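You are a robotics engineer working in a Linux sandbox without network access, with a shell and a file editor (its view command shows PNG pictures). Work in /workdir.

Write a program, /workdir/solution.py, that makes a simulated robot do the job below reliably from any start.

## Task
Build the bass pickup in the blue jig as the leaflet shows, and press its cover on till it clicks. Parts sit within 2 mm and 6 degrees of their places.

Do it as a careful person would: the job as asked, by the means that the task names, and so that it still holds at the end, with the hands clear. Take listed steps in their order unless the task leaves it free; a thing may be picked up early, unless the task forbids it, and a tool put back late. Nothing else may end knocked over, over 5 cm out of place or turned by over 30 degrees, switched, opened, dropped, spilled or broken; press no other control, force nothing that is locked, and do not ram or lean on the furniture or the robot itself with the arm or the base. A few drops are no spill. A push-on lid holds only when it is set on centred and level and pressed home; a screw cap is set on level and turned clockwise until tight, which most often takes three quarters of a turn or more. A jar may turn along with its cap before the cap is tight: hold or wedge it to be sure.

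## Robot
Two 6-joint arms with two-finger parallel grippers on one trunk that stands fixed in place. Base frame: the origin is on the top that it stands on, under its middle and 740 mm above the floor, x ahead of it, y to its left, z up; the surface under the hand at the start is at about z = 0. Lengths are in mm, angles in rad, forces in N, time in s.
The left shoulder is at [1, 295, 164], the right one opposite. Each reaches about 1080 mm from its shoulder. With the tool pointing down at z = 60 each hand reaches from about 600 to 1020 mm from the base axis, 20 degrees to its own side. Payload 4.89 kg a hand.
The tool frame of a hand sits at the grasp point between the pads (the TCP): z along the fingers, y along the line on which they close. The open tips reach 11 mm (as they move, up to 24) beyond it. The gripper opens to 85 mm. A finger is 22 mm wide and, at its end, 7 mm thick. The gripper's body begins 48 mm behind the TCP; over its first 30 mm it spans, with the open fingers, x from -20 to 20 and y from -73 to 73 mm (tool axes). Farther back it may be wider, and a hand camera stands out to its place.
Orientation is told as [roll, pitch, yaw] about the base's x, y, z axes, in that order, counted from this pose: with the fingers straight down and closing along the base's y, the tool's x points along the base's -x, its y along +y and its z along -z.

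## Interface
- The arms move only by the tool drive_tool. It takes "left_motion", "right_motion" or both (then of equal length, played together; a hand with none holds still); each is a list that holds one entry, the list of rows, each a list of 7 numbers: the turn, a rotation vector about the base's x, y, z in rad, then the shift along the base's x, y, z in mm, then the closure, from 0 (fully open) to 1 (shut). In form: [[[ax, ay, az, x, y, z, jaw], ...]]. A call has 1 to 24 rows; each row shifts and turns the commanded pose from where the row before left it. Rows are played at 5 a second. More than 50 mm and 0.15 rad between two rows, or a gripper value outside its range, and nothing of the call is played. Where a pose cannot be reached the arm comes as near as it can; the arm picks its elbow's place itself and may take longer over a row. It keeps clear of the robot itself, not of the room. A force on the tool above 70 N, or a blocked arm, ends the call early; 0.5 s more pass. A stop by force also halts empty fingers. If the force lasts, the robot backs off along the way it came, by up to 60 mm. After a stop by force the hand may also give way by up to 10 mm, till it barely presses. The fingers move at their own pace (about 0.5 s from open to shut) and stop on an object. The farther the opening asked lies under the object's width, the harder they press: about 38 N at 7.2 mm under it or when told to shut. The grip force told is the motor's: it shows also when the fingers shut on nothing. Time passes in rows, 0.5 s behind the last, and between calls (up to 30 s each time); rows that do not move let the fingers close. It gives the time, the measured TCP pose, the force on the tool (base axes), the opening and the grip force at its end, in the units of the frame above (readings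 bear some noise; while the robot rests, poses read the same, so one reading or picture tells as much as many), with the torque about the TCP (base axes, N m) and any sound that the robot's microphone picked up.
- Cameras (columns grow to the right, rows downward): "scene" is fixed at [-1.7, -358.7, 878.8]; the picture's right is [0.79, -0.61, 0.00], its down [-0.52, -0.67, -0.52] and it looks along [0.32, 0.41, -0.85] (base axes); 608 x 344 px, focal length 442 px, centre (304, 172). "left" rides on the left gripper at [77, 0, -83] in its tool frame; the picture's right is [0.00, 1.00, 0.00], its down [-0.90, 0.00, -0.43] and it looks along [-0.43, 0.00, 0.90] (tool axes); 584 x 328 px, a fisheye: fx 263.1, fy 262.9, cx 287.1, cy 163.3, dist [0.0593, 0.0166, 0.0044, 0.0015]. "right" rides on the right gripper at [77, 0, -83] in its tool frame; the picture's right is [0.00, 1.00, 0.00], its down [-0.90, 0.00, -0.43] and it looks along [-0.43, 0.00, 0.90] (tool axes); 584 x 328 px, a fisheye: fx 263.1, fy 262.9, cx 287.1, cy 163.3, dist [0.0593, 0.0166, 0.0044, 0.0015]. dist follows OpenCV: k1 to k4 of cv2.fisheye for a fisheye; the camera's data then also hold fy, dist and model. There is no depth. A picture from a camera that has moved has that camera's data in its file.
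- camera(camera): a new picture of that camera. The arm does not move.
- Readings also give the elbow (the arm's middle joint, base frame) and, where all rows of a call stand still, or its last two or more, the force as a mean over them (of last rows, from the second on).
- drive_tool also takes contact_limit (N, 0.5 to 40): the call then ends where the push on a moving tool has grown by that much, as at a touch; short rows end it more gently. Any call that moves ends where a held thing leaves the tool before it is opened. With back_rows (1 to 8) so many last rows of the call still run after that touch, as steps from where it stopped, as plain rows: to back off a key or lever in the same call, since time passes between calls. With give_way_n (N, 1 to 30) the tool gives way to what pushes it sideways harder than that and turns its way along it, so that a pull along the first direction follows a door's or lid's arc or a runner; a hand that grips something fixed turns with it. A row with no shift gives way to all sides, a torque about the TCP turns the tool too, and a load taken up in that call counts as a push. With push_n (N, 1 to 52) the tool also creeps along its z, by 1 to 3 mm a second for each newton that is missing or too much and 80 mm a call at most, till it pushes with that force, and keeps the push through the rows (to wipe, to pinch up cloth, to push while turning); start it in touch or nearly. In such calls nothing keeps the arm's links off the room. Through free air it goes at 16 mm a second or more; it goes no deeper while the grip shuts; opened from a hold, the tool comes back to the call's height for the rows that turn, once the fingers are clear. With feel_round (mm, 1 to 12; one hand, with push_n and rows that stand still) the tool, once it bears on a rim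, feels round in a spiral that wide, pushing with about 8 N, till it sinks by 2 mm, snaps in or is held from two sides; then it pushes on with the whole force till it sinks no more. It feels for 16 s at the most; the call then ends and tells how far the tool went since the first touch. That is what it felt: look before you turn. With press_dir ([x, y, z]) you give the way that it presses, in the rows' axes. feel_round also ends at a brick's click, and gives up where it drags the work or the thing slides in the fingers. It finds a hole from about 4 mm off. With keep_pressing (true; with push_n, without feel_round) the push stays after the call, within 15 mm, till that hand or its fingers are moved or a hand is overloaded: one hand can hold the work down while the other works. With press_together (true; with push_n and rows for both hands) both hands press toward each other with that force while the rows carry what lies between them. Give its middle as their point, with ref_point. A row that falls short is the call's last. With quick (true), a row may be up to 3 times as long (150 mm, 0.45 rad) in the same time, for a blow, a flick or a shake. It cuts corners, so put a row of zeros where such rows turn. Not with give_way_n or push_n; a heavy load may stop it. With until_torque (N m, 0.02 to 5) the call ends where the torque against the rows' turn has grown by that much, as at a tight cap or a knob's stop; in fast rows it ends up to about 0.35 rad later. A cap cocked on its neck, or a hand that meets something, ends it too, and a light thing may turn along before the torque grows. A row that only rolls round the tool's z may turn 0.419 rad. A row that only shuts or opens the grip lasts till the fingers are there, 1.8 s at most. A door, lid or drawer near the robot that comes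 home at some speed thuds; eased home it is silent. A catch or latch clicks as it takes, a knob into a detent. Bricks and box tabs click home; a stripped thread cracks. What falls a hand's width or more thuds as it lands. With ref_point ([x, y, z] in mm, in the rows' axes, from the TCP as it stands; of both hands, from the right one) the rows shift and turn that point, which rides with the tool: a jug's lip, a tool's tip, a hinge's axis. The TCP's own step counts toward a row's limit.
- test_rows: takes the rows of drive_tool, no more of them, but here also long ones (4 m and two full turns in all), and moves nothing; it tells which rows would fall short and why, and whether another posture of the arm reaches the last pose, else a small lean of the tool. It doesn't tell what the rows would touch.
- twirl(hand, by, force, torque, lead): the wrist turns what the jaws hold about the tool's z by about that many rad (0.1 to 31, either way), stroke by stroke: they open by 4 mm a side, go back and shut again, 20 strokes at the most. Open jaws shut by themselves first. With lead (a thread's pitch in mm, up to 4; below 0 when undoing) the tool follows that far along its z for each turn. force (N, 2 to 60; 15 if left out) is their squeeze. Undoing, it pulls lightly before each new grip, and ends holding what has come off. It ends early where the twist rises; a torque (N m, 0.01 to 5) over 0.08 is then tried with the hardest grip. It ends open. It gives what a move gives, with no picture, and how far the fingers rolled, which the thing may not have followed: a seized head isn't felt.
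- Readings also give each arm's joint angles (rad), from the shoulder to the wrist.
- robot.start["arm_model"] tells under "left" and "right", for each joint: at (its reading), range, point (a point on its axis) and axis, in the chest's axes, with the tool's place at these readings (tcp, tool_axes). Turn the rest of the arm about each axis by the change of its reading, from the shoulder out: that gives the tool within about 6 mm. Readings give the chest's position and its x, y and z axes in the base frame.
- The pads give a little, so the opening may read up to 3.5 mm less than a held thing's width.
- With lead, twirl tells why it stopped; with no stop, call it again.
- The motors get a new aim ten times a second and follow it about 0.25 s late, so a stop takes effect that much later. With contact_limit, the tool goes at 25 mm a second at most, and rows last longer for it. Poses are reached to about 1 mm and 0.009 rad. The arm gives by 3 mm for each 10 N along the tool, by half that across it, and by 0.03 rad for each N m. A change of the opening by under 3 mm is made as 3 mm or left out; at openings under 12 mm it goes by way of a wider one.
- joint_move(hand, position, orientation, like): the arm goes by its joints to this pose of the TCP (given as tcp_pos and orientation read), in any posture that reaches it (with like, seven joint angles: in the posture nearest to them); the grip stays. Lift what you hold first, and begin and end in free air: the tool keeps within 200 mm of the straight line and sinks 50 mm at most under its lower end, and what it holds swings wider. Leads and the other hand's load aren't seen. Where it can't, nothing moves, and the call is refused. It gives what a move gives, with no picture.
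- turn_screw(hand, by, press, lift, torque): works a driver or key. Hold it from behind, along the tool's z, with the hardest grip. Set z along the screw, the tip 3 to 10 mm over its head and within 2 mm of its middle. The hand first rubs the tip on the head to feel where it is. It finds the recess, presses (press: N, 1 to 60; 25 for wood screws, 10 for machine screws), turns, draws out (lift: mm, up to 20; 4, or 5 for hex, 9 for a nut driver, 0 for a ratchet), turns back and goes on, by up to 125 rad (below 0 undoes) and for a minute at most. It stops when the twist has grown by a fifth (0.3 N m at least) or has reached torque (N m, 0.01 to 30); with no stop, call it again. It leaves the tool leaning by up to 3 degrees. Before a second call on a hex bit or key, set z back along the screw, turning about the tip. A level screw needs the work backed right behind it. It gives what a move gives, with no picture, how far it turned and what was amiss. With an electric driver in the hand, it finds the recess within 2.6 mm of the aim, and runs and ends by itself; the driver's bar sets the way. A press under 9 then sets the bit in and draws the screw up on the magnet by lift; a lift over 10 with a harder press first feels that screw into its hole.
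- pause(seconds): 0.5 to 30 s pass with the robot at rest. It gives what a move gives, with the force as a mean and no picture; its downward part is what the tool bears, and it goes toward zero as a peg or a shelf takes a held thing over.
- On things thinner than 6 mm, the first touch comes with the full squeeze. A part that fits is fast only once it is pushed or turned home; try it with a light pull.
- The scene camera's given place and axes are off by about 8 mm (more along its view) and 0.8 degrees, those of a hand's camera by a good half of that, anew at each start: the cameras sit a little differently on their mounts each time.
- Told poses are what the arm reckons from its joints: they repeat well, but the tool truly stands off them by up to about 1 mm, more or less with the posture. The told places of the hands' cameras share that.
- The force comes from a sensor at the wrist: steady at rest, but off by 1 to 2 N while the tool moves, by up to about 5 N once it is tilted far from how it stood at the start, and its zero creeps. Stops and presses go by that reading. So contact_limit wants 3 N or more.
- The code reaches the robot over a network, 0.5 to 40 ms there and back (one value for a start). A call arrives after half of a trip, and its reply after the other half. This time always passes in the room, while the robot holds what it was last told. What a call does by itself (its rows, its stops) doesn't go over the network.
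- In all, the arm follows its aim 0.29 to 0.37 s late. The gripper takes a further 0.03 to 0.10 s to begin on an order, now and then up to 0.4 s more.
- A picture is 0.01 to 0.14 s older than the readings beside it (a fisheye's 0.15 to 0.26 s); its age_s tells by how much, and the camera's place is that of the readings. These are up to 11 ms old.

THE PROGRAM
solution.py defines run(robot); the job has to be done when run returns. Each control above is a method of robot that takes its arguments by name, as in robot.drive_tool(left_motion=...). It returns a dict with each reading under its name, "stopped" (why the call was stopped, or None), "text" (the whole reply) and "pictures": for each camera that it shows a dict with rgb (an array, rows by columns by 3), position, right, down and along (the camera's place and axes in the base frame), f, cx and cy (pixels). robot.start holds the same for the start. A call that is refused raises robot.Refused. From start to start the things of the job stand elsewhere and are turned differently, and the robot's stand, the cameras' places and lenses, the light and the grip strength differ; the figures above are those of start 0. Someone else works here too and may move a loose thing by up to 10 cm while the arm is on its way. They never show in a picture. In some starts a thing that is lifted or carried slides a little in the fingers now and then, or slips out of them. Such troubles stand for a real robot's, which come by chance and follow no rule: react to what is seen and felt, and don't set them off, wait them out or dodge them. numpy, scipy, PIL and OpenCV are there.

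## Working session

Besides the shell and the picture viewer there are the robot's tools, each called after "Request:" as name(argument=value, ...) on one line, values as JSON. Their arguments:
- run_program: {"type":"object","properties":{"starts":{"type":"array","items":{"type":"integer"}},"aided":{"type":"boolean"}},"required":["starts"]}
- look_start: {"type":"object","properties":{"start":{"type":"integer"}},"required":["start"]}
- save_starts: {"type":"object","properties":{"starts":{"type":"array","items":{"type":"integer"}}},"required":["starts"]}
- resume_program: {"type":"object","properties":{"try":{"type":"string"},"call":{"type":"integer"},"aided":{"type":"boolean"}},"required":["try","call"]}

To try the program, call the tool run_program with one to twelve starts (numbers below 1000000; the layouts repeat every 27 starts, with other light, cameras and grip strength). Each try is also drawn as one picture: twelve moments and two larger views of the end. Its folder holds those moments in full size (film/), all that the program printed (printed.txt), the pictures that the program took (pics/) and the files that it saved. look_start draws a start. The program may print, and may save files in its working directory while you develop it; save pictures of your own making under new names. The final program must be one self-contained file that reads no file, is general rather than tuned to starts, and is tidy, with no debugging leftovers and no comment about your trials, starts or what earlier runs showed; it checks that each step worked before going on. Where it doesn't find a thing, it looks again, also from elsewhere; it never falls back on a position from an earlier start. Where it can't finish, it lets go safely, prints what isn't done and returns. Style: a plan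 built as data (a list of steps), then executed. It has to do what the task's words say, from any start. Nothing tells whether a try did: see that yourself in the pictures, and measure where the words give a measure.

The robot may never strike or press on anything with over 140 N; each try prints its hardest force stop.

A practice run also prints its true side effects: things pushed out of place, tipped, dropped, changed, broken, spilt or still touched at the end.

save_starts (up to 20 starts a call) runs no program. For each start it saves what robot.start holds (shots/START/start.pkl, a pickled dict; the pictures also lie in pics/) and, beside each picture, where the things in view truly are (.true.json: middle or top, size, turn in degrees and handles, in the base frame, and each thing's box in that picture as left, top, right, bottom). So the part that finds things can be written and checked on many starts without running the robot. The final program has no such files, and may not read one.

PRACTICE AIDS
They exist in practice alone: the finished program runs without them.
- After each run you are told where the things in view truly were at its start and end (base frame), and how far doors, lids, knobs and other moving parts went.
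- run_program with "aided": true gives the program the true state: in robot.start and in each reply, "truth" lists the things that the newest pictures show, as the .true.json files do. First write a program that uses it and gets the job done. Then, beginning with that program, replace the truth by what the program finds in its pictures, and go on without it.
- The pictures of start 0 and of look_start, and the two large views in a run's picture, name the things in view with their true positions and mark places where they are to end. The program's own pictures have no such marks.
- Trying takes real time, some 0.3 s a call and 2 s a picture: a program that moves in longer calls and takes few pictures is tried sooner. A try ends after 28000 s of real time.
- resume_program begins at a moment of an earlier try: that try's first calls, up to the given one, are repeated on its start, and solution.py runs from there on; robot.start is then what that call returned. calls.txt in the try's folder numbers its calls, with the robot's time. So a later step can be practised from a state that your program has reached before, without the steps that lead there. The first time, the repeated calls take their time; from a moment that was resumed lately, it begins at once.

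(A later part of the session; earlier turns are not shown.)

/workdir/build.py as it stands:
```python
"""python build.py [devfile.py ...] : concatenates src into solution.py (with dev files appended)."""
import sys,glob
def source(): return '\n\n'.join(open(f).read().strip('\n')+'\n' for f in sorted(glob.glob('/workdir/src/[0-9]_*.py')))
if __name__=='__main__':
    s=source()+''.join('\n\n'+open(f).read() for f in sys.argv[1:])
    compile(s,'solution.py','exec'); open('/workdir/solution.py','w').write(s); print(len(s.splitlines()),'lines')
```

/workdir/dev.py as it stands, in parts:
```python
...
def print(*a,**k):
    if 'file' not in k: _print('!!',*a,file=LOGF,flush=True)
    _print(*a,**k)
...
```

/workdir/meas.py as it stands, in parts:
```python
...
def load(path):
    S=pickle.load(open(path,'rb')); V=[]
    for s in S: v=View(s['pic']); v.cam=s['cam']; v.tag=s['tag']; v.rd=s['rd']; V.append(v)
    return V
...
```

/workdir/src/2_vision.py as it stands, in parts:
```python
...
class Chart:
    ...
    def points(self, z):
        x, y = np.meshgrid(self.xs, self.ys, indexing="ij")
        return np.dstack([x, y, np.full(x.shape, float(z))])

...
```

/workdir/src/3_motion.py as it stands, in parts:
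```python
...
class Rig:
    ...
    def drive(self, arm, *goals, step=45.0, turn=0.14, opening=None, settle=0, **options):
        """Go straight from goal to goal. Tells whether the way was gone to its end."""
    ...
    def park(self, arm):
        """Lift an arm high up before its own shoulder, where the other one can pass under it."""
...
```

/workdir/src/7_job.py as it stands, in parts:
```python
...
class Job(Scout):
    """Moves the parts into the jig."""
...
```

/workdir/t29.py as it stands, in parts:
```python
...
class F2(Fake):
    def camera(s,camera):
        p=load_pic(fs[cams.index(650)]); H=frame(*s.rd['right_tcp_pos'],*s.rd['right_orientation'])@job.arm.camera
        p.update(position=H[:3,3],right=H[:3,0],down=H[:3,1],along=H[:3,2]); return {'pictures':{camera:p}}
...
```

Request:
run_program(starts=[114,117,121,123,124,125,130,133,134,110,116,119])

```text
start 114: the program ran to its end; ended at 6 s after 2 calls; force stops 0; side effects: none; picture: runs/022_start114/film.png
truly, at the start (base frame, mm): blue pickup jig middle [251.0, 157.0, 17.0], turned 169.0 degrees; brass baseplate middle [410.0, 340.0, 25.0], turned -90.0 degrees; white spacer frame middle [297.0, 340.0, 18.0], turned -90.0 degrees; grey magnet bar middle [215.0, 340.0, 18.0], turned -90.0 degrees; copper-wound coil middle [303.0, -70.0, 15.0], turned -90.0 degrees; white spacer frame middle [341.0, 340.0, 18.0], turned -90.0 degrees; grey magnet bar middle [257.0, 340.0, 18.0], turned -90.0 degrees; copper-wound coil middle [355.0, -70.0, 15.0], turned -90.0 degrees; steel pole piece middle [348.0, -152.0, 18.0], turned -21.0 degrees; steel pole piece middle [183.0, -18.0, 18.0], turned 131.0 degrees; steel pole piece middle [170.0, -77.0, 10.0], turned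 -9.0 degrees; steel pole piece middle [170.0, -142.0, 10.0], turned 66.0 degrees; steel pole piece middle [293.0, -168.0, 10.0], turned 119.0 degrees; steel pole piece middle [352.0, 26.0, 10.0], turned -13.0 degrees; steel pole piece middle [183.0, -194.0, 10.0], turned -167.0 degrees; steel pole piece middle [219.0, -184.0, 10.0], turned 109.0 degrees
truly, at the end (base frame, mm): blue pickup jig middle [251.0, 157.0, 17.0], turned 169.0 degrees; brass baseplate middle [410.0, 340.0, 25.0], turned -90.0 degrees; white spacer frame middle [297.0, 340.0, 18.0], turned -90.0 degrees; grey magnet bar middle [215.0, 340.0, 18.0], turned -90.0 degrees; copper-wound coil middle [303.0, -70.0, 15.0], turned -90.0 degrees; white spacer frame middle [341.0, 340.0, 18.0], turned -90.0 degrees; grey magnet bar middle [257.0, 340.0, 18.0], turned -90.0 degrees; copper-wound coil middle [355.0, -70.0, 15.0], turned -90.0 degrees; steel pole piece middle [348.0, -152.0, 18.0], turned -21.0 degrees; steel pole piece middle [183.0, -18.0, 18.0], turned 131.0 degrees; steel pole piece middle [170.0, -77.0, 10.0], turned -9.0 degrees; steel pole piece middle [118.0, -201.0, 10.0], turned 171.0 degrees; steel pole piece middle [352.0, 26.0, 10.0], turned -13.0 degrees; black pickup cover middle [417.0, -70.0, 19.0], turned -90.0 degrees; bass pickup leaflet middle [546.0, 135.0, 133.0], turned -90.0 degrees; baseplate parts board middle [315.0, 340.0, 8.0], turned -90.0 degrees
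Stopped: the left arm could not come round the leaflet
Not done: baseplate, far spacer, near spacer, far magnet, near magnet, far coil, near coil, far pole piece 1, far pole piece 2, far pole piece 3, far pole piece 4, far pole piece 5, near pole piece 1, near pole piece 2, near pole piece 3, near pole piece 4, near pole piece 5, cover

start 117: the program ran to its end; ended at 4 s after 2 calls; force stops 0; side effects: none; picture: runs/022_start117/film.png
truly, at the start (base frame, mm): blue pickup jig middle [407.0, 76.0, 17.0], turned 91.0 degrees; brass baseplate middle [460.0, 290.0, 25.0], turned -90.0 degrees; white spacer frame middle [347.0, 290.0, 18.0], turned -90.0 degrees; grey magnet bar middle [265.0, 290.0, 18.0], turned -90.0 degrees; copper-wound coil middle [353.0, -120.0, 15.0], turned -90.0 degrees; white spacer frame middle [391.0, 290.0, 18.0], turned -90.0 degrees; grey magnet bar middle [307.0, 290.0, 18.0], turned -90.0 degrees; copper-wound coil middle [405.0, -120.0, 15.0], turned -90.0 degrees; steel pole piece middle [237.0, -90.0, 18.0], turned 1.0 degrees; steel pole piece middle [406.0, -198.0, 18.0], turned 99.0 degrees; steel pole piece middle [205.0, -150.0, 10.0], turned -136.0 degrees; steel pole piece middle [278.0, -262.0, 10.0], turned -179.0 degrees; steel pole piece middle [231.0, -146.0, 18.0], turned 58.0 degrees; steel pole piece middle [376.0, -39.0, 18.0], turned -65.0 degrees; steel pole piece middle [427.0, -29.0, 10.0], turned 152.0 degrees; steel pole piece middle [319.0, -218.0, 10.0], turned 91.0 degrees
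truly, at the end (base frame, mm): blue pickup jig middle [407.0, 76.0, 17.0], turned 91.0 degrees; brass baseplate middle [460.0, 290.0, 25.0], turned -90.0 degrees; white spacer frame middle [347.0, 290.0, 18.0], turned -90.0 degrees; grey magnet bar middle [265.0, 290.0, 18.0], turned -90.0 degrees; copper-wound coil middle [353.0, -120.0, 15.0], turned -90.0 degrees; white spacer frame middle [391.0, 290.0, 18.0], turned -90.0 degrees; grey magnet bar middle [307.0, 290.0, 18.0], turned -90.0 degrees; copper-wound coil middle [405.0, -120.0, 15.0], turned -90.0 degrees; steel pole piece middle [237.0, -90.0, 18.0], turned 1.0 degrees; steel pole piece middle [406.0, -198.0, 18.0], turned 99.0 degrees; steel pole piece middle [205.0, -150.0, 10.0], turned -136.0 degrees; steel pole piece middle [278.0, -262.0, 10.0], turned -179.0 degrees; steel pole piece middle [231.0, -146.0, 18.0], turned 58.0 degrees; steel pole piece middle [376.0, -39.0, 18.0], turned -65.0 degrees; steel pole piece middle [427.0, -29.0, 10.0], turned 152.0 degrees; steel pole piece middle [319.0, -218.0, 10.0], turned 91.0 degrees
Stopped: the left arm could not come round the leaflet
Not done: baseplate, far spacer, near spacer, far magnet, near magnet, far coil, near coil, far pole piece 1, far pole piece 2, far pole piece 3, far pole piece 4, far pole piece 5, near pole piece 1, near pole piece 2, near pole piece 3, near pole piece 4, near pole piece 5, cover

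start 121: the program ran to its end; ended at 914 s after 665 calls; force stops 0; side effects: none; picture: runs/022_start121/film.png
truly, at the start (base frame, mm): blue pickup jig middle [360.0, 85.0, 17.0], turned -90.0 degrees; brass baseplate middle [460.0, 290.0, 25.0], turned -90.0 degrees; white spacer frame middle [347.0, 290.0, 18.0], turned -90.0 degrees; grey magnet bar middle [265.0, 290.0, 18.0], turned -90.0 degrees; copper-wound coil middle [353.0, -120.0, 15.0], turned -90.0 degrees; white spacer frame middle [391.0, 290.0, 18.0], turned -90.0 degrees; grey magnet bar middle [307.0, 290.0, 18.0], turned -90.0 degrees; copper-wound coil middle [405.0, -120.0, 15.0], turned -90.0 degrees; steel pole piece middle [230.0, -29.0, 10.0], turned -74.0 degrees; steel pole piece middle [474.0, -40.0, 18.0], turned -11.0 degrees; steel pole piece middle [216.0, -212.0, 10.0], turned 23.0 degrees; steel pole piece middle [237.0, -158.0, 18.0], turned 114.0 degrees; steel pole piece middle [229.0, -255.0, 10.0], turned 117.0 degrees; steel pole piece middle [485.0, -203.0, 18.0], turned -111.0 degrees; steel pole piece middle [397.0, -21.0, 10.0], turned -97.0 degrees; steel pole piece middle [281.0, -261.0, 10.0], turned -173.0 degrees
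truly, at the end (base frame, mm): blue pickup jig middle [360.0, 85.0, 17.0], turned -90.0 degrees; brass baseplate middle [361.0, 86.0, 38.0], turned -90.0 degrees; white spacer frame middle [374.0, 86.0, 34.0], turned -90.0 degrees; grey magnet bar middle [349.0, 86.0, 34.0], turned -90.0 degrees; copper-wound coil middle [373.0, 86.0, 43.0], turned -90.0 degrees; white spacer frame middle [348.0, 86.0, 34.0], turned -90.0 degrees; grey magnet bar middle [374.0, 86.0, 34.0], turned -90.0 degrees; copper-wound coil middle [348.0, 86.0, 43.0], turned -90.0 degrees; steel pole piece middle [373.0, 104.0, 46.0], turned -97.0 degrees; steel pole piece middle [349.0, 50.0, 46.0], turned -12.0 degrees; steel pole piece middle [349.0, 103.0, 46.0], turned 0.0 degrees; steel pole piece middle [373.0, 86.0, 46.0], turned 114.0 degrees; steel pole piece middle [348.0, 67.0, 46.0], turned 119.0 degrees; steel pole piece middle [373.0, 50.0, 46.0], turned -88.0 degrees; steel pole piece middle [374.0, 122.0, 46.0], turned -98.0 degrees; steel pole piece middle [349.0, 85.0, 46.0], turned -170.0 degrees
near coil: the coil is no longer where it was
near pole piece 5: the pole piece slipped out of the fingers
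The pickup is built and its cover is on.

start 123: the program ran to its end; ended at 791 s after 539 calls; force stops 0; side effects: none; picture: runs/022_start123/film.png
truly, at the start (base frame, mm): blue pickup jig middle [250.0, 132.0, 17.0], turned -11.0 degrees; brass baseplate middle [410.0, 340.0, 25.0], turned -90.0 degrees; white spacer frame middle [297.0, 340.0, 18.0], turned -90.0 degrees; grey magnet bar middle [215.0, 340.0, 18.0], turned -90.0 degrees; copper-wound coil middle [303.0, -70.0, 15.0], turned -90.0 degrees; white spacer frame middle [341.0, 340.0, 18.0], turned -90.0 degrees; grey magnet bar middle [257.0, 340.0, 18.0], turned -90.0 degrees; copper-wound coil middle [355.0, -70.0, 15.0], turned -90.0 degrees; steel pole piece middle [291.0, 7.0, 18.0], turned -122.0 degrees; steel pole piece middle [392.0, 29.0, 10.0], turned 156.0 degrees; steel pole piece middle [167.0, -120.0, 10.0], turned -100.0 degrees; steel pole piece middle [263.0, -184.0, 10.0], turned -94.0 degrees; steel pole piece middle [154.0, -61.0, 10.0], turned -47.0 degrees; steel pole piece middle [301.0, -167.0, 10.0], turned 7.0 degrees; steel pole piece middle [347.0, 7.0, 18.0], turned -114.0 degrees; steel pole piece middle [250.0, -70.0, 18.0], turned -180.0 degrees
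truly, at the end (base frame, mm): blue pickup jig middle [250.0, 132.0, 17.0], turned -11.0 degrees; brass baseplate middle [250.0, 133.0, 38.0], turned -11.0 degrees; white spacer frame middle [252.0, 145.0, 34.0], turned -11.0 degrees; grey magnet bar middle [248.0, 121.0, 34.0], turned -12.0 degrees; copper-wound coil middle [252.0, 146.0, 43.0], turned -11.0 degrees; white spacer frame middle [247.0, 121.0, 34.0], turned -11.0 degrees; grey magnet bar middle [252.0, 146.0, 34.0], turned -11.0 degrees; copper-wound coil middle [247.0, 121.0, 43.0], turned -11.0 degrees; steel pole piece middle [216.0, 153.0, 46.0], turned -111.0 degrees; steel pole piece middle [252.0, 146.0, 46.0], turned 145.0 degrees; steel pole piece middle [212.0, 128.0, 46.0], turned -44.0 degrees; steel pole piece middle [265.0, 117.0, 46.0], turned -84.0 degrees; steel pole piece middle [287.0, 139.0, 46.0], turned -59.0 degrees; steel pole piece middle [247.0, 121.0, 46.0], turned 63.0 degrees; steel pole piece middle [234.0, 149.0, 46.0], turned -103.0 degrees; steel pole piece middle [269.0, 142.0, 46.0], turned 169.0 degrees
The pickup is built and its cover is on.

start 124: the program ran to its end; ended at 815 s after 566 calls; force stops 0; side effects: none; picture: runs/022_start124/film.png
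truly, at the start (base frame, mm): blue pickup jig middle [310.0, 135.0, 17.0], turned -90.0 degrees; brass baseplate middle [410.0, 340.0, 25.0], turned -90.0 degrees; white spacer frame middle [297.0, 340.0, 18.0], turned -90.0 degrees; grey magnet bar middle [215.0, 340.0, 18.0], turned -90.0 degrees; copper-wound coil middle [303.0, -70.0, 15.0], turned -90.0 degrees; white spacer frame middle [341.0, 340.0, 18.0], turned -90.0 degrees; grey magnet bar middle [257.0, 340.0, 18.0], turned -90.0 degrees; copper-wound coil middle [343.0, -134.0, 15.0], turned 89.0 degrees; steel pole piece middle [427.0, -153.0, 18.0], turned -34.0 degrees; steel pole piece middle [180.0, 30.0, 10.0], turned -18.0 degrees; steel pole piece middle [193.0, -166.0, 10.0], turned 35.0 degrees; steel pole piece middle [280.0, -169.0, 10.0], turned -90.0 degrees; steel pole piece middle [260.0, -219.0, 10.0], turned -23.0 degrees; steel pole piece middle [226.0, 30.0, 10.0], turned -138.0 degrees; steel pole piece middle [344.0, 12.0, 18.0], turned 131.0 degrees; steel pole piece middle [227.0, -162.0, 10.0], turned -44.0 degrees
truly, at the end (base frame, mm): blue pickup jig middle [310.0, 135.0, 17.0], turned -90.0 degrees; brass baseplate middle [311.0, 136.0, 38.0], turned -90.0 degrees; white spacer frame middle [298.0, 136.0, 34.0], turned -90.0 degrees; grey magnet bar middle [298.0, 137.0, 34.0], turned -90.0 degrees; copper-wound coil middle [323.0, 136.0, 43.0], turned -90.0 degrees; white spacer frame middle [323.0, 136.0, 34.0], turned -90.0 degrees; grey magnet bar middle [324.0, 136.0, 34.0], turned -90.0 degrees; copper-wound coil middle [298.0, 136.0, 43.0], turned 90.0 degrees; steel pole piece middle [299.0, 154.0, 46.0], turned -34.0 degrees; steel pole piece middle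 [324.0, 136.0, 46.0], turned -17.0 degrees; steel pole piece middle [298.0, 136.0, 46.0], turned 35.0 degrees; steel pole piece middle [324.0, 100.0, 46.0], turned -91.0 degrees; steel pole piece middle [299.0, 118.0, 46.0], turned -22.0 degrees; steel pole piece middle [323.0, 154.0, 46.0], turned -139.0 degrees; steel pole piece middle [323.0, 172.0, 46.0], turned 131.0 degrees; steel pole piece middle [299.0, 172.0, 46.0], turned -45.0 degrees
cover: the cover is no longer where it was
The pickup is built and its cover is on.

start 125: the program ran to its end; ended at 855 s after 605 calls; force stops 0; side effects: none; picture: runs/022_start125/film.png
truly, at the start (base frame, mm): blue pickup jig middle [310.0, 135.0, 17.0], turned -90.0 degrees; brass baseplate middle [410.0, 340.0, 25.0], turned -90.0 degrees; white spacer frame middle [297.0, 340.0, 18.0], turned -90.0 degrees; grey magnet bar middle [215.0, 340.0, 18.0], turned -90.0 degrees; copper-wound coil middle [303.0, -70.0, 15.0], turned -90.0 degrees; white spacer frame middle [341.0, 340.0, 18.0], turned -90.0 degrees; grey magnet bar middle [257.0, 340.0, 18.0], turned -90.0 degrees; copper-wound coil middle [355.0, -70.0, 15.0], turned -90.0 degrees; steel pole piece middle [378.0, 27.0, 10.0], turned 54.0 degrees; steel pole piece middle [349.0, 34.0, 5.0], turned 179.0 degrees; steel pole piece middle [170.0, -151.0, 10.0], turned 150.0 degrees; steel pole piece middle [234.0, -169.0, 10.0], turned -17.0 degrees; steel pole piece middle [83.0, -177.0, 10.0], turned 172.0 degrees; steel pole piece middle [168.0, 28.0, 10.0], turned -158.0 degrees; steel pole piece middle [273.0, -38.0, 18.0], turned -112.0 degrees; steel pole piece middle [79.0, -210.0, 10.0], turned -102.0 degrees
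truly, at the end (base frame, mm): blue pickup jig middle [310.0, 135.0, 17.0], turned -90.0 degrees; brass baseplate middle [311.0, 136.0, 38.0], turned -90.0 degrees; white spacer frame middle [324.0, 136.0, 34.0], turned -90.0 degrees; grey magnet bar middle [299.0, 137.0, 34.0], turned -90.0 degrees; copper-wound coil middle [324.0, 136.0, 43.0], turned -90.0 degrees; white spacer frame middle [299.0, 136.0, 34.0], turned -90.0 degrees; grey magnet bar middle [324.0, 136.0, 34.0], turned -90.0 degrees; copper-wound coil middle [299.0, 136.0, 43.0], turned -90.0 degrees; steel pole piece middle [323.0, 173.0, 46.0], turned 53.0 degrees; steel pole piece middle [299.0, 100.0, 46.0], turned -101.0 degrees; steel pole piece middle [299.0, 172.0, 46.0], turned 150.0 degrees; steel pole piece middle [324.0, 101.0, 46.0], turned -16.0 degrees; steel pole piece middle [298.0, 136.0, 46.0], turned 171.0 degrees; steel pole piece middle [323.0, 136.0, 46.0], turned 179.0 degrees; steel pole piece middle [323.0, 154.0, 46.0], turned -112.0 degrees; steel pole piece middle [298.0, 118.0, 46.0], turned -80.0 degrees
The pickup is built and its cover is on.

start 130: the program ran to its end; ended at 877 s after 592 calls; force stops 0; side effects: none; picture: runs/022_start130/film.png
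truly, at the start (base frame, mm): blue pickup jig middle [321.0, 107.0, 17.0], turned -4.0 degrees; brass baseplate middle [460.0, 290.0, 25.0], turned -90.0 degrees; white spacer frame middle [347.0, 290.0, 18.0], turned -90.0 degrees; grey magnet bar middle [265.0, 290.0, 18.0], turned -90.0 degrees; copper-wound coil middle [353.0, -120.0, 15.0], turned -90.0 degrees; white spacer frame middle [391.0, 290.0, 18.0], turned -90.0 degrees; grey magnet bar middle [307.0, 290.0, 18.0], turned -90.0 degrees; copper-wound coil middle [405.0, -120.0, 15.0], turned -90.0 degrees; steel pole piece middle [347.0, -38.0, 18.0], turned -152.0 degrees; steel pole piece middle [383.0, -198.0, 18.0], turned -85.0 degrees; steel pole piece middle [297.0, -263.0, 10.0], turned -65.0 degrees; steel pole piece middle [217.0, -115.0, 10.0], turned 39.0 degrees; steel pole piece middle [206.0, -257.0, 10.0], turned 170.0 degrees; steel pole piece middle [217.0, -45.0, 5.0], turned 91.0 degrees; steel pole piece middle [386.0, -24.0, 10.0], turned 151.0 degrees; steel pole piece middle [273.0, -228.0, 10.0], turned -111.0 degrees
truly, at the end (base frame, mm): blue pickup jig middle [321.0, 107.0, 17.0], turned -4.0 degrees; brass baseplate middle [321.0, 108.0, 38.0], turned -4.0 degrees; white spacer frame middle [322.0, 120.0, 34.0], turned -4.0 degrees; grey magnet bar middle [320.0, 96.0, 34.0], turned -4.0 degrees; copper-wound coil middle [321.0, 120.0, 43.0], turned -4.0 degrees; white spacer frame middle [319.0, 95.0, 34.0], turned -4.0 degrees; grey magnet bar middle [322.0, 120.0, 34.0], turned -4.0 degrees; copper-wound coil middle [319.0, 95.0, 43.0], turned -4.0 degrees; steel pole piece middle [286.0, 123.0, 46.0], turned -156.0 degrees; steel pole piece middle [357.0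, 118.0, 46.0], turned -88.0 degrees; steel pole piece middle [320.0, 95.0, 46.0], turned -47.0 degrees; steel pole piece middle [321.0, 120.0, 46.0], turned 35.0 degrees; steel pole piece middle [338.0, 94.0, 46.0], turned 98.0 degrees; steel pole piece middle [355.0, 93.0, 46.0], turned 123.0 degrees; steel pole piece middle [304.0, 122.0, 46.0], turned 147.0 degrees; steel pole piece middle [284.0, 98.0, 46.0], turned -115.0 degrees
The pickup is built and its cover is on.

start 133: the program ran to its end; ended at 895 s after 654 calls; force stops 0; side effects: none; picture: runs/022_start133/film.png
truly, at the start (base frame, mm): blue pickup jig middle [310.0, 135.0, 17.0], turned -90.0 degrees; brass baseplate middle [410.0, 340.0, 25.0], turned -90.0 degrees; white spacer frame middle [297.0, 340.0, 18.0], turned -90.0 degrees; grey magnet bar middle [215.0, 340.0, 18.0], turned -90.0 degrees; copper-wound coil middle [303.0, -70.0, 15.0], turned -90.0 degrees; white spacer frame middle [341.0, 340.0, 18.0], turned -90.0 degrees; grey magnet bar middle [257.0, 340.0, 18.0], turned -90.0 degrees; copper-wound coil middle [355.0, -70.0, 15.0], turned -90.0 degrees; steel pole piece middle [239.0, 30.0, 10.0], turned -74.0 degrees; steel pole piece middle [297.0, -153.0, 18.0], turned -98.0 degrees; steel pole piece middle [161.0, -129.0, 5.0], turned 115.0 degrees; steel pole piece middle [168.0, -167.0, 10.0], turned -148.0 degrees; steel pole piece middle [186.0, -65.0, 18.0], turned 31.0 degrees; steel pole piece middle [250.0, -6.0, 18.0], turned 180.0 degrees; steel pole piece middle [185.0, 14.0, 18.0], turned -147.0 degrees; steel pole piece middle [250.0, -70.0, 18.0], turned 180.0 degrees
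truly, at the end (base frame, mm): blue pickup jig middle [310.0, 135.0, 17.0], turned -90.0 degrees; brass baseplate middle [310.0, 136.0, 38.0], turned -90.0 degrees; white spacer frame middle [298.0, 136.0, 34.0], turned -90.0 degrees; grey magnet bar middle [323.0, 136.0, 34.0], turned -90.0 degrees; copper-wound coil middle [323.0, 136.0, 43.0], turned -90.0 degrees; white spacer frame middle [323.0, 136.0, 34.0], turned -90.0 degrees; grey magnet bar middle [298.0, 137.0, 34.0], turned -90.0 degrees; copper-wound coil middle [298.0, 136.0, 43.0], turned -90.0 degrees; steel pole piece middle [323.0, 172.0, 46.0], turned -74.0 degrees; steel pole piece middle [298.0, 154.0, 46.0], turned -98.0 degrees; steel pole piece middle [298.0, 100.0, 46.0], turned -169.0 degrees; steel pole piece middle [298.0, 118.0, 46.0], turned -125.0 degrees; steel pole piece middle [324.0, 100.0, 46.0], turned 31.0 degrees; steel pole piece middle [324.0, 154.0, 46.0], turned 179.0 degrees; steel pole piece middle [323.0, 136.0, 46.0], turned -146.0 degrees; steel pole piece middle [323.0, 118.0, 46.0], turned -180.0 degrees
near pole piece 5: the pole piece slipped out of the fingers
The pickup is built and its cover is on.

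start 134: the program ran to its end; ended at 937 s after 723 calls; force stops 0; side effects: none; picture: runs/022_start134/film.png
truly, at the start (base frame, mm): blue pickup jig middle [310.0, 135.0, 17.0], turned -90.0 degrees; brass baseplate middle [410.0, 340.0, 25.0], turned -90.0 degrees; white spacer frame middle [297.0, 340.0, 18.0], turned -90.0 degrees; grey magnet bar middle [215.0, 340.0, 18.0], turned -90.0 degrees; copper-wound coil middle [303.0, -70.0, 15.0], turned -90.0 degrees; white spacer frame middle [341.0, 340.0, 18.0], turned -90.0 degrees; grey magnet bar middle [257.0, 340.0, 18.0], turned -90.0 degrees; copper-wound coil middle [355.0, -70.0, 15.0], turned -90.0 degrees; steel pole piece middle [174.0, -23.0, 10.0], turned 101.0 degrees; steel pole piece middle [173.0, 27.0, 10.0], turned -115.0 degrees; steel pole piece middle [121.0, -186.0, 10.0], turned -40.0 degrees; steel pole piece middle [211.0, -189.0, 10.0], turned -137.0 degrees; steel pole piece middle [247.0, -213.0, 10.0], turned 91.0 degrees; steel pole piece middle [173.0, -58.0, 10.0], turned 78.0 degrees; steel pole piece middle [300.0, 14.0, 18.0], turned -140.0 degrees; steel pole piece middle [250.0, -70.0, 18.0], turned 180.0 degrees
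truly, at the end (base frame, mm): blue pickup jig middle [310.0, 135.0, 17.0], turned -90.0 degrees; brass baseplate middle [311.0, 136.0, 38.0], turned -90.0 degrees; white spacer frame middle [324.0, 136.0, 34.0], turned -90.0 degrees; grey magnet bar middle [299.0, 135.0, 34.0], turned -90.0 degrees; copper-wound coil middle [324.0, 136.0, 43.0], turned -90.0 degrees; white spacer frame middle [299.0, 136.0, 34.0], turned -90.0 degrees; grey magnet bar middle [324.0, 136.0, 34.0], turned -90.0 degrees; copper-wound coil middle [298.0, 136.0, 43.0], turned -90.0 degrees; steel pole piece middle [324.0, 154.0, 46.0], turned 12.0 degrees; steel pole piece middle [298.0, 100.0, 46.0], turned -56.0 degrees; steel pole piece middle [298.0, 118.0, 46.0], turned -38.0 degrees; steel pole piece middle [298.0, 172.0, 46.0], turned -137.0 degrees; steel pole piece middle [298.0, 136.0, 46.0], turned 109.0 degrees; steel pole piece middle [324.0, 118.0, 46.0], turned -12.0 degrees; steel pole piece middle [324.0, 172.0, 46.0], turned -141.0 degrees; steel pole piece middle [324.0, 136.0, 46.0], turned -180.0 degrees
far pole piece 2: the pole piece slipped out of the fingers
near pole piece 5: the pole piece slipped out of the fingers
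The pickup is built and its cover is on.

start 110: the program ran to its end; ended at 761 s after 549 calls; force stops 0; side effects: none; picture: runs/022_start110/film.png
truly, at the start (base frame, mm): blue pickup jig middle [310.0, 135.0, 17.0], turned -90.0 degrees; brass baseplate middle [410.0, 340.0, 25.0], turned -90.0 degrees; white spacer frame middle [297.0, 340.0, 18.0], turned -90.0 degrees; grey magnet bar middle [215.0, 340.0, 18.0], turned -90.0 degrees; copper-wound coil middle [303.0, -70.0, 15.0], turned -90.0 degrees; white spacer frame middle [341.0, 340.0, 18.0], turned -90.0 degrees; grey magnet bar middle [257.0, 340.0, 18.0], turned -90.0 degrees; copper-wound coil middle [355.0, -70.0, 15.0], turned -90.0 degrees; steel pole piece middle [165.0, -38.0, 10.0], turned 100.0 degrees; steel pole piece middle [196.0, 21.0, 10.0], turned -125.0 degrees; steel pole piece middle [262.0, -218.0, 10.0], turned -55.0 degrees; steel pole piece middle [92.0, -181.0, 10.0], turned 61.0 degrees; steel pole piece middle [250.0, -70.0, 18.0], turned -38.0 degrees; steel pole piece middle [399.0, -150.0, 18.0], turned 174.0 degrees; steel pole piece middle [399.0, 28.0, 10.0], turned -139.0 degrees; steel pole piece middle [243.0, -162.0, 10.0], turned 50.0 degrees
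truly, at the end (base frame, mm): blue pickup jig middle [310.0, 135.0, 17.0], turned -90.0 degrees; brass baseplate middle [311.0, 135.0, 38.0], turned -90.0 degrees; white spacer frame middle [298.0, 135.0, 34.0], turned -90.0 degrees; grey magnet bar middle [298.0, 135.0, 34.0], turned -90.0 degrees; copper-wound coil middle [324.0, 135.0, 43.0], turned -90.0 degrees; white spacer frame middle [324.0, 135.0, 34.0], turned -90.0 degrees; grey magnet bar middle [324.0, 135.0, 34.0], turned -90.0 degrees; copper-wound coil middle [298.0, 135.0, 43.0], turned -90.0 degrees; steel pole piece middle [324.0, 118.0, 46.0], turned 100.0 degrees; steel pole piece middle [323.0, 153.0, 46.0], turned -122.0 degrees; steel pole piece middle [299.0, 118.0, 46.0], turned -55.0 degrees; steel pole piece middle [298.0, 99.0, 46.0], turned 56.0 degrees; steel pole piece middle [324.0, 136.0, 46.0], turned -37.0 degrees; steel pole piece middle [324.0, 99.0, 46.0], turned -169.0 degrees; steel pole piece middle [324.0, 172.0, 46.0], turned -139.0 degrees; steel pole piece middle [298.0, 171.0, 46.0], turned 51.0 degrees
The pickup is built and its cover is on.

start 116: the program ran to its end; ended at 940 s after 690 calls; force stops 0; side effects: none; picture: runs/022_start116/film.png
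truly, at the start (base frame, mm): blue pickup jig middle [303.0, -104.0, 17.0], turned 107.0 degrees; brass baseplate middle [460.0, 90.0, 25.0], turned -90.0 degrees; white spacer frame middle [347.0, 90.0, 18.0], turned -90.0 degrees; grey magnet bar middle [265.0, 90.0, 18.0], turned -90.0 degrees; copper-wound coil middle [353.0, -320.0, 15.0], turned -90.0 degrees; white spacer frame middle [391.0, 90.0, 18.0], turned -90.0 degrees; grey magnet bar middle [307.0, 90.0, 18.0], turned -90.0 degrees; copper-wound coil middle [405.0, -320.0, 15.0], turned -90.0 degrees; steel pole piece middle [472.0, -221.0, 10.0], turned -125.0 degrees; steel pole piece middle [338.0, -224.0, 5.0], turned -1.0 degrees; steel pole piece middle [207.0, -357.0, 10.0], turned -38.0 degrees; steel pole piece middle [202.0, -318.0, 10.0], turned 144.0 degrees; steel pole piece middle [313.0, -463.0, 10.0], turned 164.0 degrees; steel pole piece middle [300.0, -256.0, 18.0], turned -180.0 degrees; steel pole piece middle [241.0, -221.0, 10.0], turned 3.0 degrees; steel pole piece middle [253.0, -428.0, 10.0], turned 24.0 degrees
truly, at the end (base frame, mm): blue pickup jig middle [303.0, -104.0, 17.0], turned 107.0 degrees; brass baseplate middle [304.0, -104.0, 38.0], turned -73.0 degrees; white spacer frame middle [292.0, -107.0, 34.0], turned -73.0 degrees; grey magnet bar middle [316.0, -101.0, 34.0], turned -74.0 degrees; copper-wound coil middle [292.0, -107.0, 43.0], turned -74.0 degrees; white spacer frame middle [316.0, -100.0, 34.0], turned -73.0 degrees; grey magnet bar middle [293.0, -107.0, 34.0], turned -73.0 degrees; copper-wound coil middle [316.0, -100.0, 43.0], turned -73.0 degrees; steel pole piece middle [292.0, -107.0, 46.0], turned -108.0 degrees; steel pole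 piece middle [305.0, -66.0, 46.0], turned -62.0 degrees; steel pole piece middle [326.0, -135.0, 46.0], turned -111.0 degrees; steel pole piece middle [282.0, -72.0, 46.0], turned -178.0 degrees; steel pole piece middle [311.0, -83.0, 46.0], turned 160.0 degrees; steel pole piece middle [297.0, -124.0, 46.0], turned 174.0 degrees; steel pole piece middle [302.0, -141.0, 46.0], turned -2.0 degrees; steel pole piece middle [321.0, -118.0, 46.0], turned -4.0 degrees
The pickup is built and its cover is on.

start 119: the program ran to its end; ended at 1112 s after 751 calls; force stops 0; side effects: none; picture: runs/022_start119/film.png
truly, at the start (base frame, mm): blue pickup jig middle [360.0, 85.0, 17.0], turned -90.0 degrees; brass baseplate middle [460.0, 290.0, 25.0], turned -90.0 degrees; white spacer frame middle [347.0, 290.0, 18.0], turned -90.0 degrees; grey magnet bar middle [265.0, 290.0, 18.0], turned -90.0 degrees; copper-wound coil middle [366.0, -87.0, 15.0], turned -89.0 degrees; white spacer frame middle [391.0, 290.0, 18.0], turned -90.0 degrees; grey magnet bar middle [307.0, 290.0, 18.0], turned -90.0 degrees; copper-wound coil middle [405.0, -120.0, 15.0], turned -90.0 degrees; steel pole piece middle [310.0, -28.0, 10.0], turned -92.0 degrees; steel pole piece middle [397.0, -39.0, 18.0], turned 2.0 degrees; steel pole piece middle [322.0, -202.0, 18.0], turned 177.0 degrees; steel pole piece middle [270.0, -234.0, 10.0], turned -24.0 degrees; steel pole piece middle [221.0, -167.0, 10.0], turned -83.0 degrees; steel pole piece middle [414.0, -203.0, 18.0], turned -92.0 degrees; steel pole piece middle [300.0, -88.0, 18.0], turned -180.0 degrees; steel pole piece middle [222.0, -145.0, 5.0], turned -24.0 degrees
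truly, at the end (base frame, mm): blue pickup jig middle [360.0, 85.0, 17.0], turned -90.0 degrees; brass baseplate middle [361.0, 85.0, 38.0], turned -90.0 degrees; white spacer frame middle [348.0, 85.0, 34.0], turned -90.0 degrees; grey magnet bar middle [348.0, 85.0, 34.0], turned -90.0 degrees; copper-wound coil middle [373.0, 84.0, 43.0], turned -90.0 degrees; white spacer frame middle [373.0, 85.0, 34.0], turned -90.0 degrees; grey magnet bar middle [373.0, 85.0, 34.0], turned -90.0 degrees; copper-wound coil middle [349.0, 85.0, 43.0], turned -90.0 degrees; steel pole piece middle [374.0, 103.0, 46.0], turned -95.0 degrees; steel pole piece middle [374.0, 121.0, 46.0], turned 2.0 degrees; steel pole piece middle [374.0, 48.0, 46.0], turned 176.0 degrees; steel pole piece middle [373.0, 67.0, 46.0], turned -159.0 degrees; steel pole piece middle [374.0, 85.0, 46.0], turned -180.0 degrees; steel pole piece middle [349.0, 103.0, 46.0], turned 70.0 degrees; black pickup cover middle [361.0, 85.0, 42.0], turned -90.0 degrees
near magnet: the magnet slipped out of the fingers
near pole piece 5: the fingers missed the pole piece
The pickup is built and its cover is on.
```

```bash
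cd /workdir; python summ.py runs/022; for s in 114 117; do head -c 1500 runs/022_start$s/log.txt; cat runs/022_start$s/calls.txt; done
```

```text
022_start110 last step 17 END calls 549 cpu 77 MB 349 | 13feel 17:snap 
      [The pickup is built and its cover is on.]
022_start114 last step None END calls 2 cpu 0 MB 103 | NoneSTOPPED 
      [Stopped: the left arm could not come round the leaflet] 
      [Not done: baseplate, far spacer, near spacer, far magnet, near magnet, far coil, near coil, far pole piece 1, far pole piece 2, far pole piece 3, far pole piece 4, far pole piece 5, near pole piece 1, near pole piece 2, near pole piece 3, near pole piece 4, near pole piece 5, cover]
022_start116 last step 17 END calls 690 cpu 91 MB 358 | 0slide[0.06 0.36] 0slide[0.38 0.41] 7g-1.51 7look? 10sd 11sd 12sd 12g1.73 13sd 14g-1.36 14look? 15g-1.15 16sd 16sd 16g1.18 17:snap 
      [The pickup is built and its cover is on.]
022_start117 last step None END calls 2 cpu 0 MB 103 | NoneSTOPPED 
      [Stopped: the left arm could not come round the leaflet] 
      [Not done: baseplate, far spacer, near spacer, far magnet, near magnet, far coil, near coil, far pole piece 1, far pole piece 2, far pole piece 3, far pole piece 4, far pole piece 5, near pole piece 1, near pole piece 2, near pole piece 3, near pole piece 4, near pole piece 5, cover]
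022_start119 last step 17 END calls 751 cpu 111 MB 348 | 
      [near magnet: the magnet slipped out of the fingers] 
       seek magnet missing 0  [260.33 289.14   7.31   0.12  -0.22  59.74] 0.88 4search(m0) 4slide[0.57 0.81] 12feel 
       review pole piece missing 0 poles missing 0 16search(m0) 
       drag from [ 221.73 -144.57    4.75   90.     67.73] by [-10.6   10.61   0.  ] 16search(m0) 
       drag from [ 219.78 -137.96    4.75   90.     67.73] by [-10.6   10.61   0.  ] 
      [near pole piece 5: the fingers missed the pole piece] 16search(m0) 
       review pole piece missing 0 poles missing 0 16search(m0) 
       drag from [ 221.2  -133.03    4.75   90.     65.73] by [-10.6   10.61   0.  ] 16sd 16sd 16sd 17:snap 
      [The pickup is built and its cover is on.]
022_start121 last step 17 END calls 665 cpu 93 MB 368 | 
      [near coil: the coil is no longer where it was] 
       seek coil missing 0  [ 341.7  -119.33    8.1    -0.3     0.25   91.58] 0.99 6search(m0) 7g1.01 10g1.69 16search(m0) 
       review pole piece missing 0 poles missing 0 
      [near pole piece 5: the pole piece slipped out of the fingers] 16search(m0) 16sd 16sd 17:snap 
      [The pickup is built and its cover is on.]
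022_start123 last step 17 END calls 539 cpu 71 MB 350 | 17:snap 
      [The pickup is built and its cover is on.]
022_start124 last step 17 END calls 566 cpu 76 MB 351 | 0slide[0.52 0.98] 16look? 
      [cover: the cover is no longer where it was] 
       seek cover missing 0  [340.85 -76.57   8.01  -0.05   0.11 110.18] 0.98 17search(m0) 17slide[0.31 0.81] 17:snap 
      [The pickup is built and its cover is on.]
022_start125 last step 17 END calls 605 cpu 81 MB 352 | 14look? 15look? 16sd 16sd 17:snap 
      [The pickup is built and its cover is on.]
022_start130 last step 17 END calls 592 cpu 80 MB 366 | 16sd 16sd 17:snap 
      [The pickup is built and its cover is on.]
022_start133 last step 17 END calls 654 cpu 87 MB 356 | 16sd 
      [near pole piece 5: the pole piece slipped out of the fingers] 16search(m0) 16sd 16sd 17:snap 
      [The pickup is built and its cover is on.]
022_start134 last step 17 END calls 723 cpu 93 MB 349 | 
      [far pole piece 2: the pole piece slipped out of the fingers] 8search(m0) 
      [near pole piece 5: the pole piece slipped out of the fingers] 16search(m0) 16sd 16sd 17:snap 
      [The pickup is built and its cover is on.]
DROP {}
   #1 l n15 d [-235.4  380.4    0. ]  -> [638.1 319.7 247.2] [ -4  -2 -14] F [-0.7  0.2  0.5] w 85.3 stopped in row 8 (left hand): the arm was blocked (hand on something outside); the commanded pose is now the measured one ['the left wrist leant on something, up to 41 N', 'hardest press of base, trunk or arm so far: 36 N', 'stops so far: 1']
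!! Stopped: the left arm could not come round the leaflet
!! Not done: baseplate, far spacer, near spacer, far magnet, near magnet, far coil, near coil, far pole piece 1, far pole piece 2, far pole piece 3, far pole piece 4, far pole piece 5, near pole piece 1, near pole piece 2, near pole piece 3, near pole piece 4, near pole piece 5, cover
   #2 r n12 d [-205.87   88.98  240.8 ]  -> [ 314.5 -284.9  499.7] [ 0 -2  0] F [ 0.4 -0.3 -0.4] w 85.3  ['hardest press of base, trunk or arm so far: 36 N', 'stops so far: 1']
END calls 2 cpu 0 MB 103
1 3.0 s drive_tool
2 6.3 s drive_tool
DROP {}
   #1 l n10 d [-168.1  261.3    0. ]  -> [621.4 285.5 278.7] [ 2 -2 -8] F [0.3 0.5 0.2] w 85.2 stopped in row 5 (left hand): the arm was blocked (hand on something outside); the commanded pose is now the measured one ['the left wrist leant on something, up to 34 N', 'stops so far: 1']
!! Stopped: the left arm could not come round the leaflet
!! Not done: baseplate, far spacer, near spacer, far magnet, near magnet, far coil, near coil, far pole piece 1, far pole piece 2, far pole piece 3, far pole piece 4, far pole piece 5, near pole piece 1, near pole piece 2, near pole piece 3, near pole piece 4, near pole piece 5, cover
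   #2 r n9 d [-151.87   25.88  174.6 ]  -> [ 315.  -284.3  499. ] [ 2 -2  0] F [ 0.2 -0.2  0.2] w 85.2  ['the left wrist leant on something, up to 22 N', 'stops so far: 1']
END calls 2 cpu 0 MB 103
1 1.6 s drive_tool
2 4.2 s drive_tool
```

View /workdir/runs/022_start117/film.png

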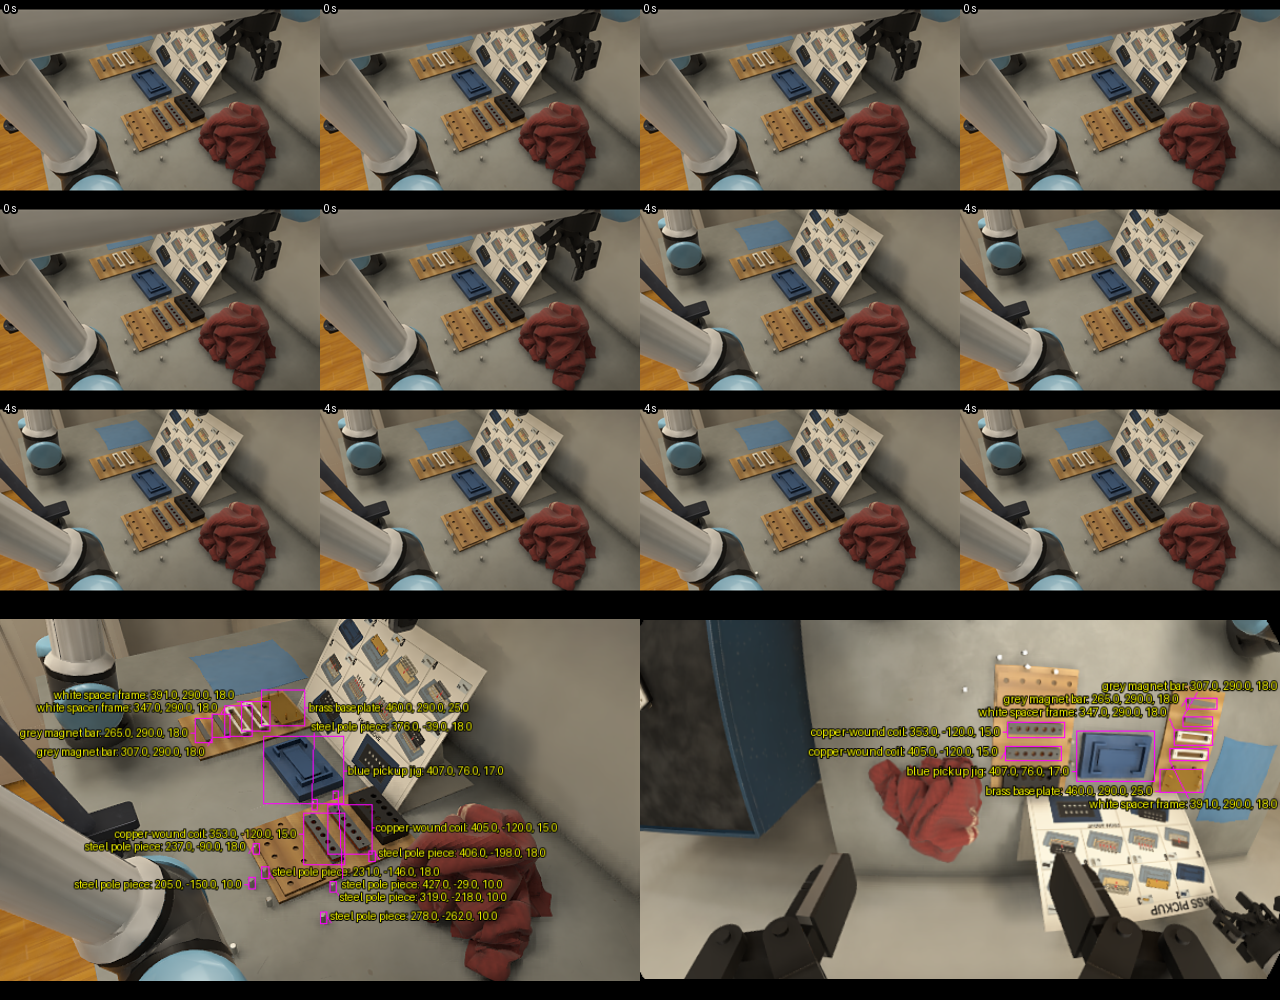

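```bash
cd /workdir && ls shots | sort -n | tr '\n' ' '; python - <<'EOF'
import pickle,glob,numpy as np,json
np.set_printoptions(suppress=True,precision=0,linewidth=200)
for d in sorted(glob.glob('shots/*'),key=lambda d:int(d.split('/')[1])):
    s=pickle.load(open(d+'/start.pkl','rb'))
    T={}
    for f in glob.glob(d+'/pics/*.true.json'):
        j=json.load(open(f)); 
        for t in (j if isinstance(j,list) else j.get('things',j.get('truth',[]))): T[t.get('name')]=t.get('middle')
    print(d.split('/')[1],int(d.split('/')[1])%27,np.array(s['left_tcp_pos']),np.array(s['right_tcp_pos']),'leaflet',T.get('bass pickup leaflet'),T.get('baseplate parts board'))
EOF
```

```text
0 1 2 3 4 5 6 7 8 9 10 11 12 13 14 15 16 17 18 19 20 21 22 23 24 25 26 0 0 [368. 126. 350.] [ 424. -213.  300.] leaflet None None
1 1 [386.  40. 317.] [ 560. -381.  276.] leaflet None None
2 2 [372. 112. 340.] [ 362. -141.  315.] leaflet None None
3 3 [526. 196. 252.] [ 411. -238.  315.] leaflet None None
4 4 [384. -59. 339.] [ 515. -590.  260.] leaflet None None
5 5 [474.  15. 298.] [ 580. -537.  331.] leaflet None None
6 6 [470.  68. 290.] [ 392. -269.  339.] leaflet None None
7 7 [475.  -2. 274.] [ 388. -459.  347.] leaflet None None
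8 8 [474. -34. 267.] [ 302. -775.  337.] leaflet None None
9 9 [551. 105. 270.] [ 397. -260.  352.] leaflet None None
10 10 [367. 127. 337.] [ 418. -226.  316.] leaflet None None
11 11 [557.  66. 285.] [ 486. -279.  276.] leaflet None None
12 12 [543. 140. 285.] [ 465. -388.  333.] leaflet None None
13 13 [386.  39. 325.] [ 653. -443.  282.] leaflet None None
14 14 [518. 215. 269.] [ 518. -214.  282.] leaflet None None
15 15 [345. 180. 334.] [ 510. -232.  282.] leaflet None None
16 16 [383.  61. 351.] [ 390. -270.  353.] leaflet None None
17 17 [376.  97. 300.] [ 394. -264.  337.] leaflet None None
18 18 [524. 201. 266.] [ 352. -164.  335.] leaflet None None
19 19 [367. 127. 340.] [ 410. -240.  310.] leaflet None None
20 20 [387.  36. 308.] [ 404. -248.  317.] leaflet None None
21 21 [545. 132. 290.] [ 641. -426.  280.] leaflet None None
22 22 [469.  74. 323.] [ 478. -383.  258.] leaflet None None
23 23 [387.  39. 306.] [ 383. -282.  318.] leaflet None None
24 24 [524. 201. 290.] [ 471. -305.  254.] leaflet None None
25 25 [346. 176. 348.] [ 534. -172.  287.] leaflet None None
26 26 [381.  74. 301.] [ 396. -263.  321.] leaflet None None
```

```bash
cd /workdir && python - <<'EOF'
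import cv2,numpy as np,glob
ims=[]
for s in (114,117):
    row=[cv2.resize(cv2.imread(f'runs/022_start{s}/pics/000_{n}.png'),(608,344)) for n in ('scene','left','right')]
    ims.append(np.hstack(row))
cv2.imwrite('v/a.png',np.vstack(ims))
EOF
```

```text
(no output)
```

View /workdir/v/a.png

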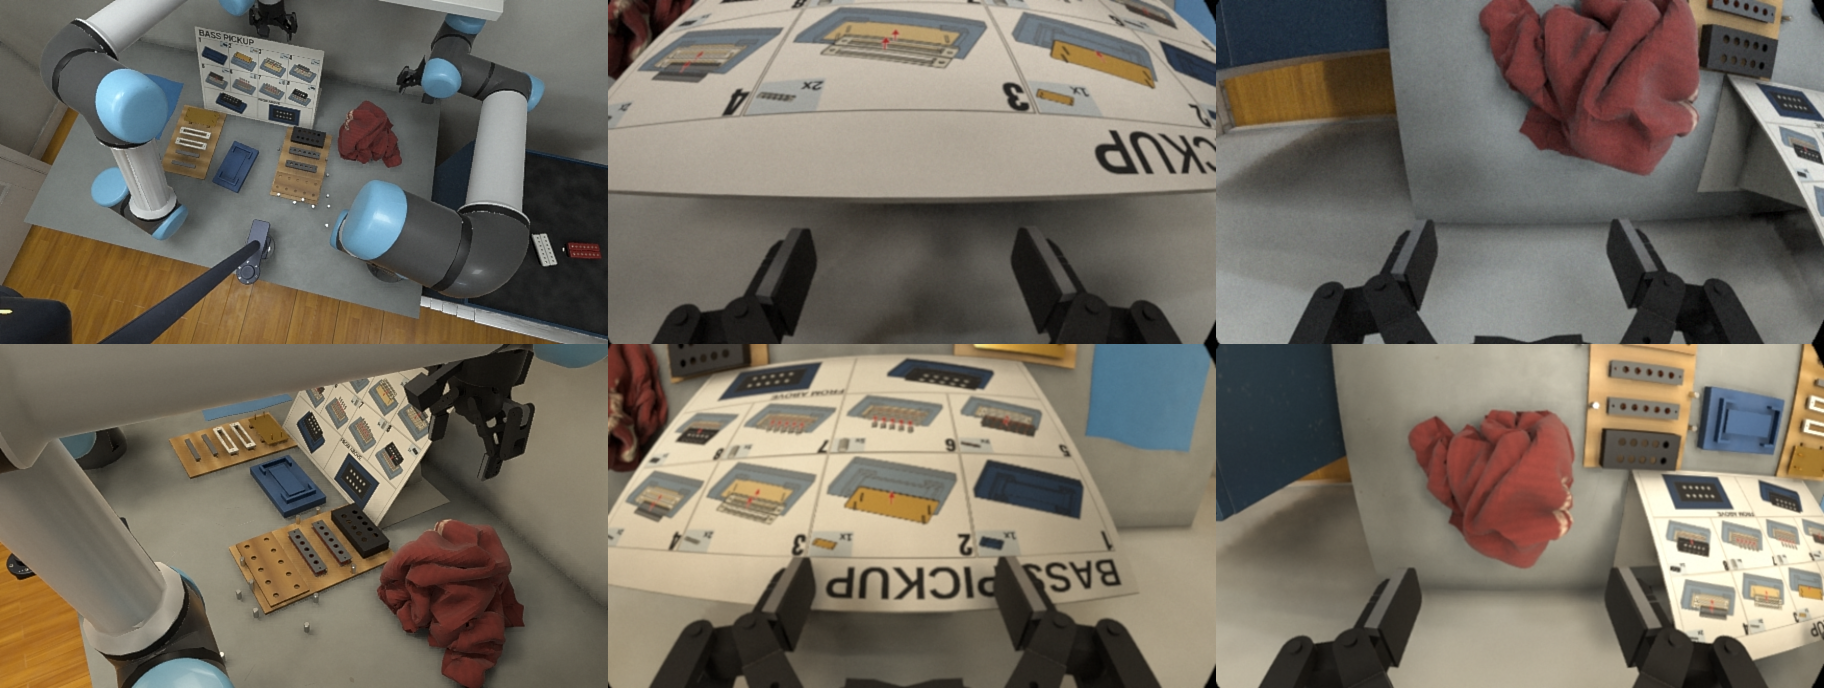

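```bash
cd /workdir && cat > explore.py <<'EOF'
import pickle
def run(robot):
    job=Job(robot); rig=job.rig
    for n in ('left','right'): rig.park(rig.arms[n])
    out=[]
    for n,ys in (('right',(-200,-30)),('left',(380,200,60))):
        arm=rig.arms[n]
        for y in ys:
            for z in (330,480):
                ok=rig.drive(arm,np.array([380,y,z,0,-1.2,0.]),settle=2); print(n,y,z,ok,rig.reading['stopped'])
                robot.camera(camera=n)
        base=arm.points[0]
        rig.drive(arm,np.array([base[0] + 255, base[1] - 135 * np.sign(base[1]), 500, 0, 0, 0]))
EOF
python build.py explore.py
```

```text
2108 lines
```

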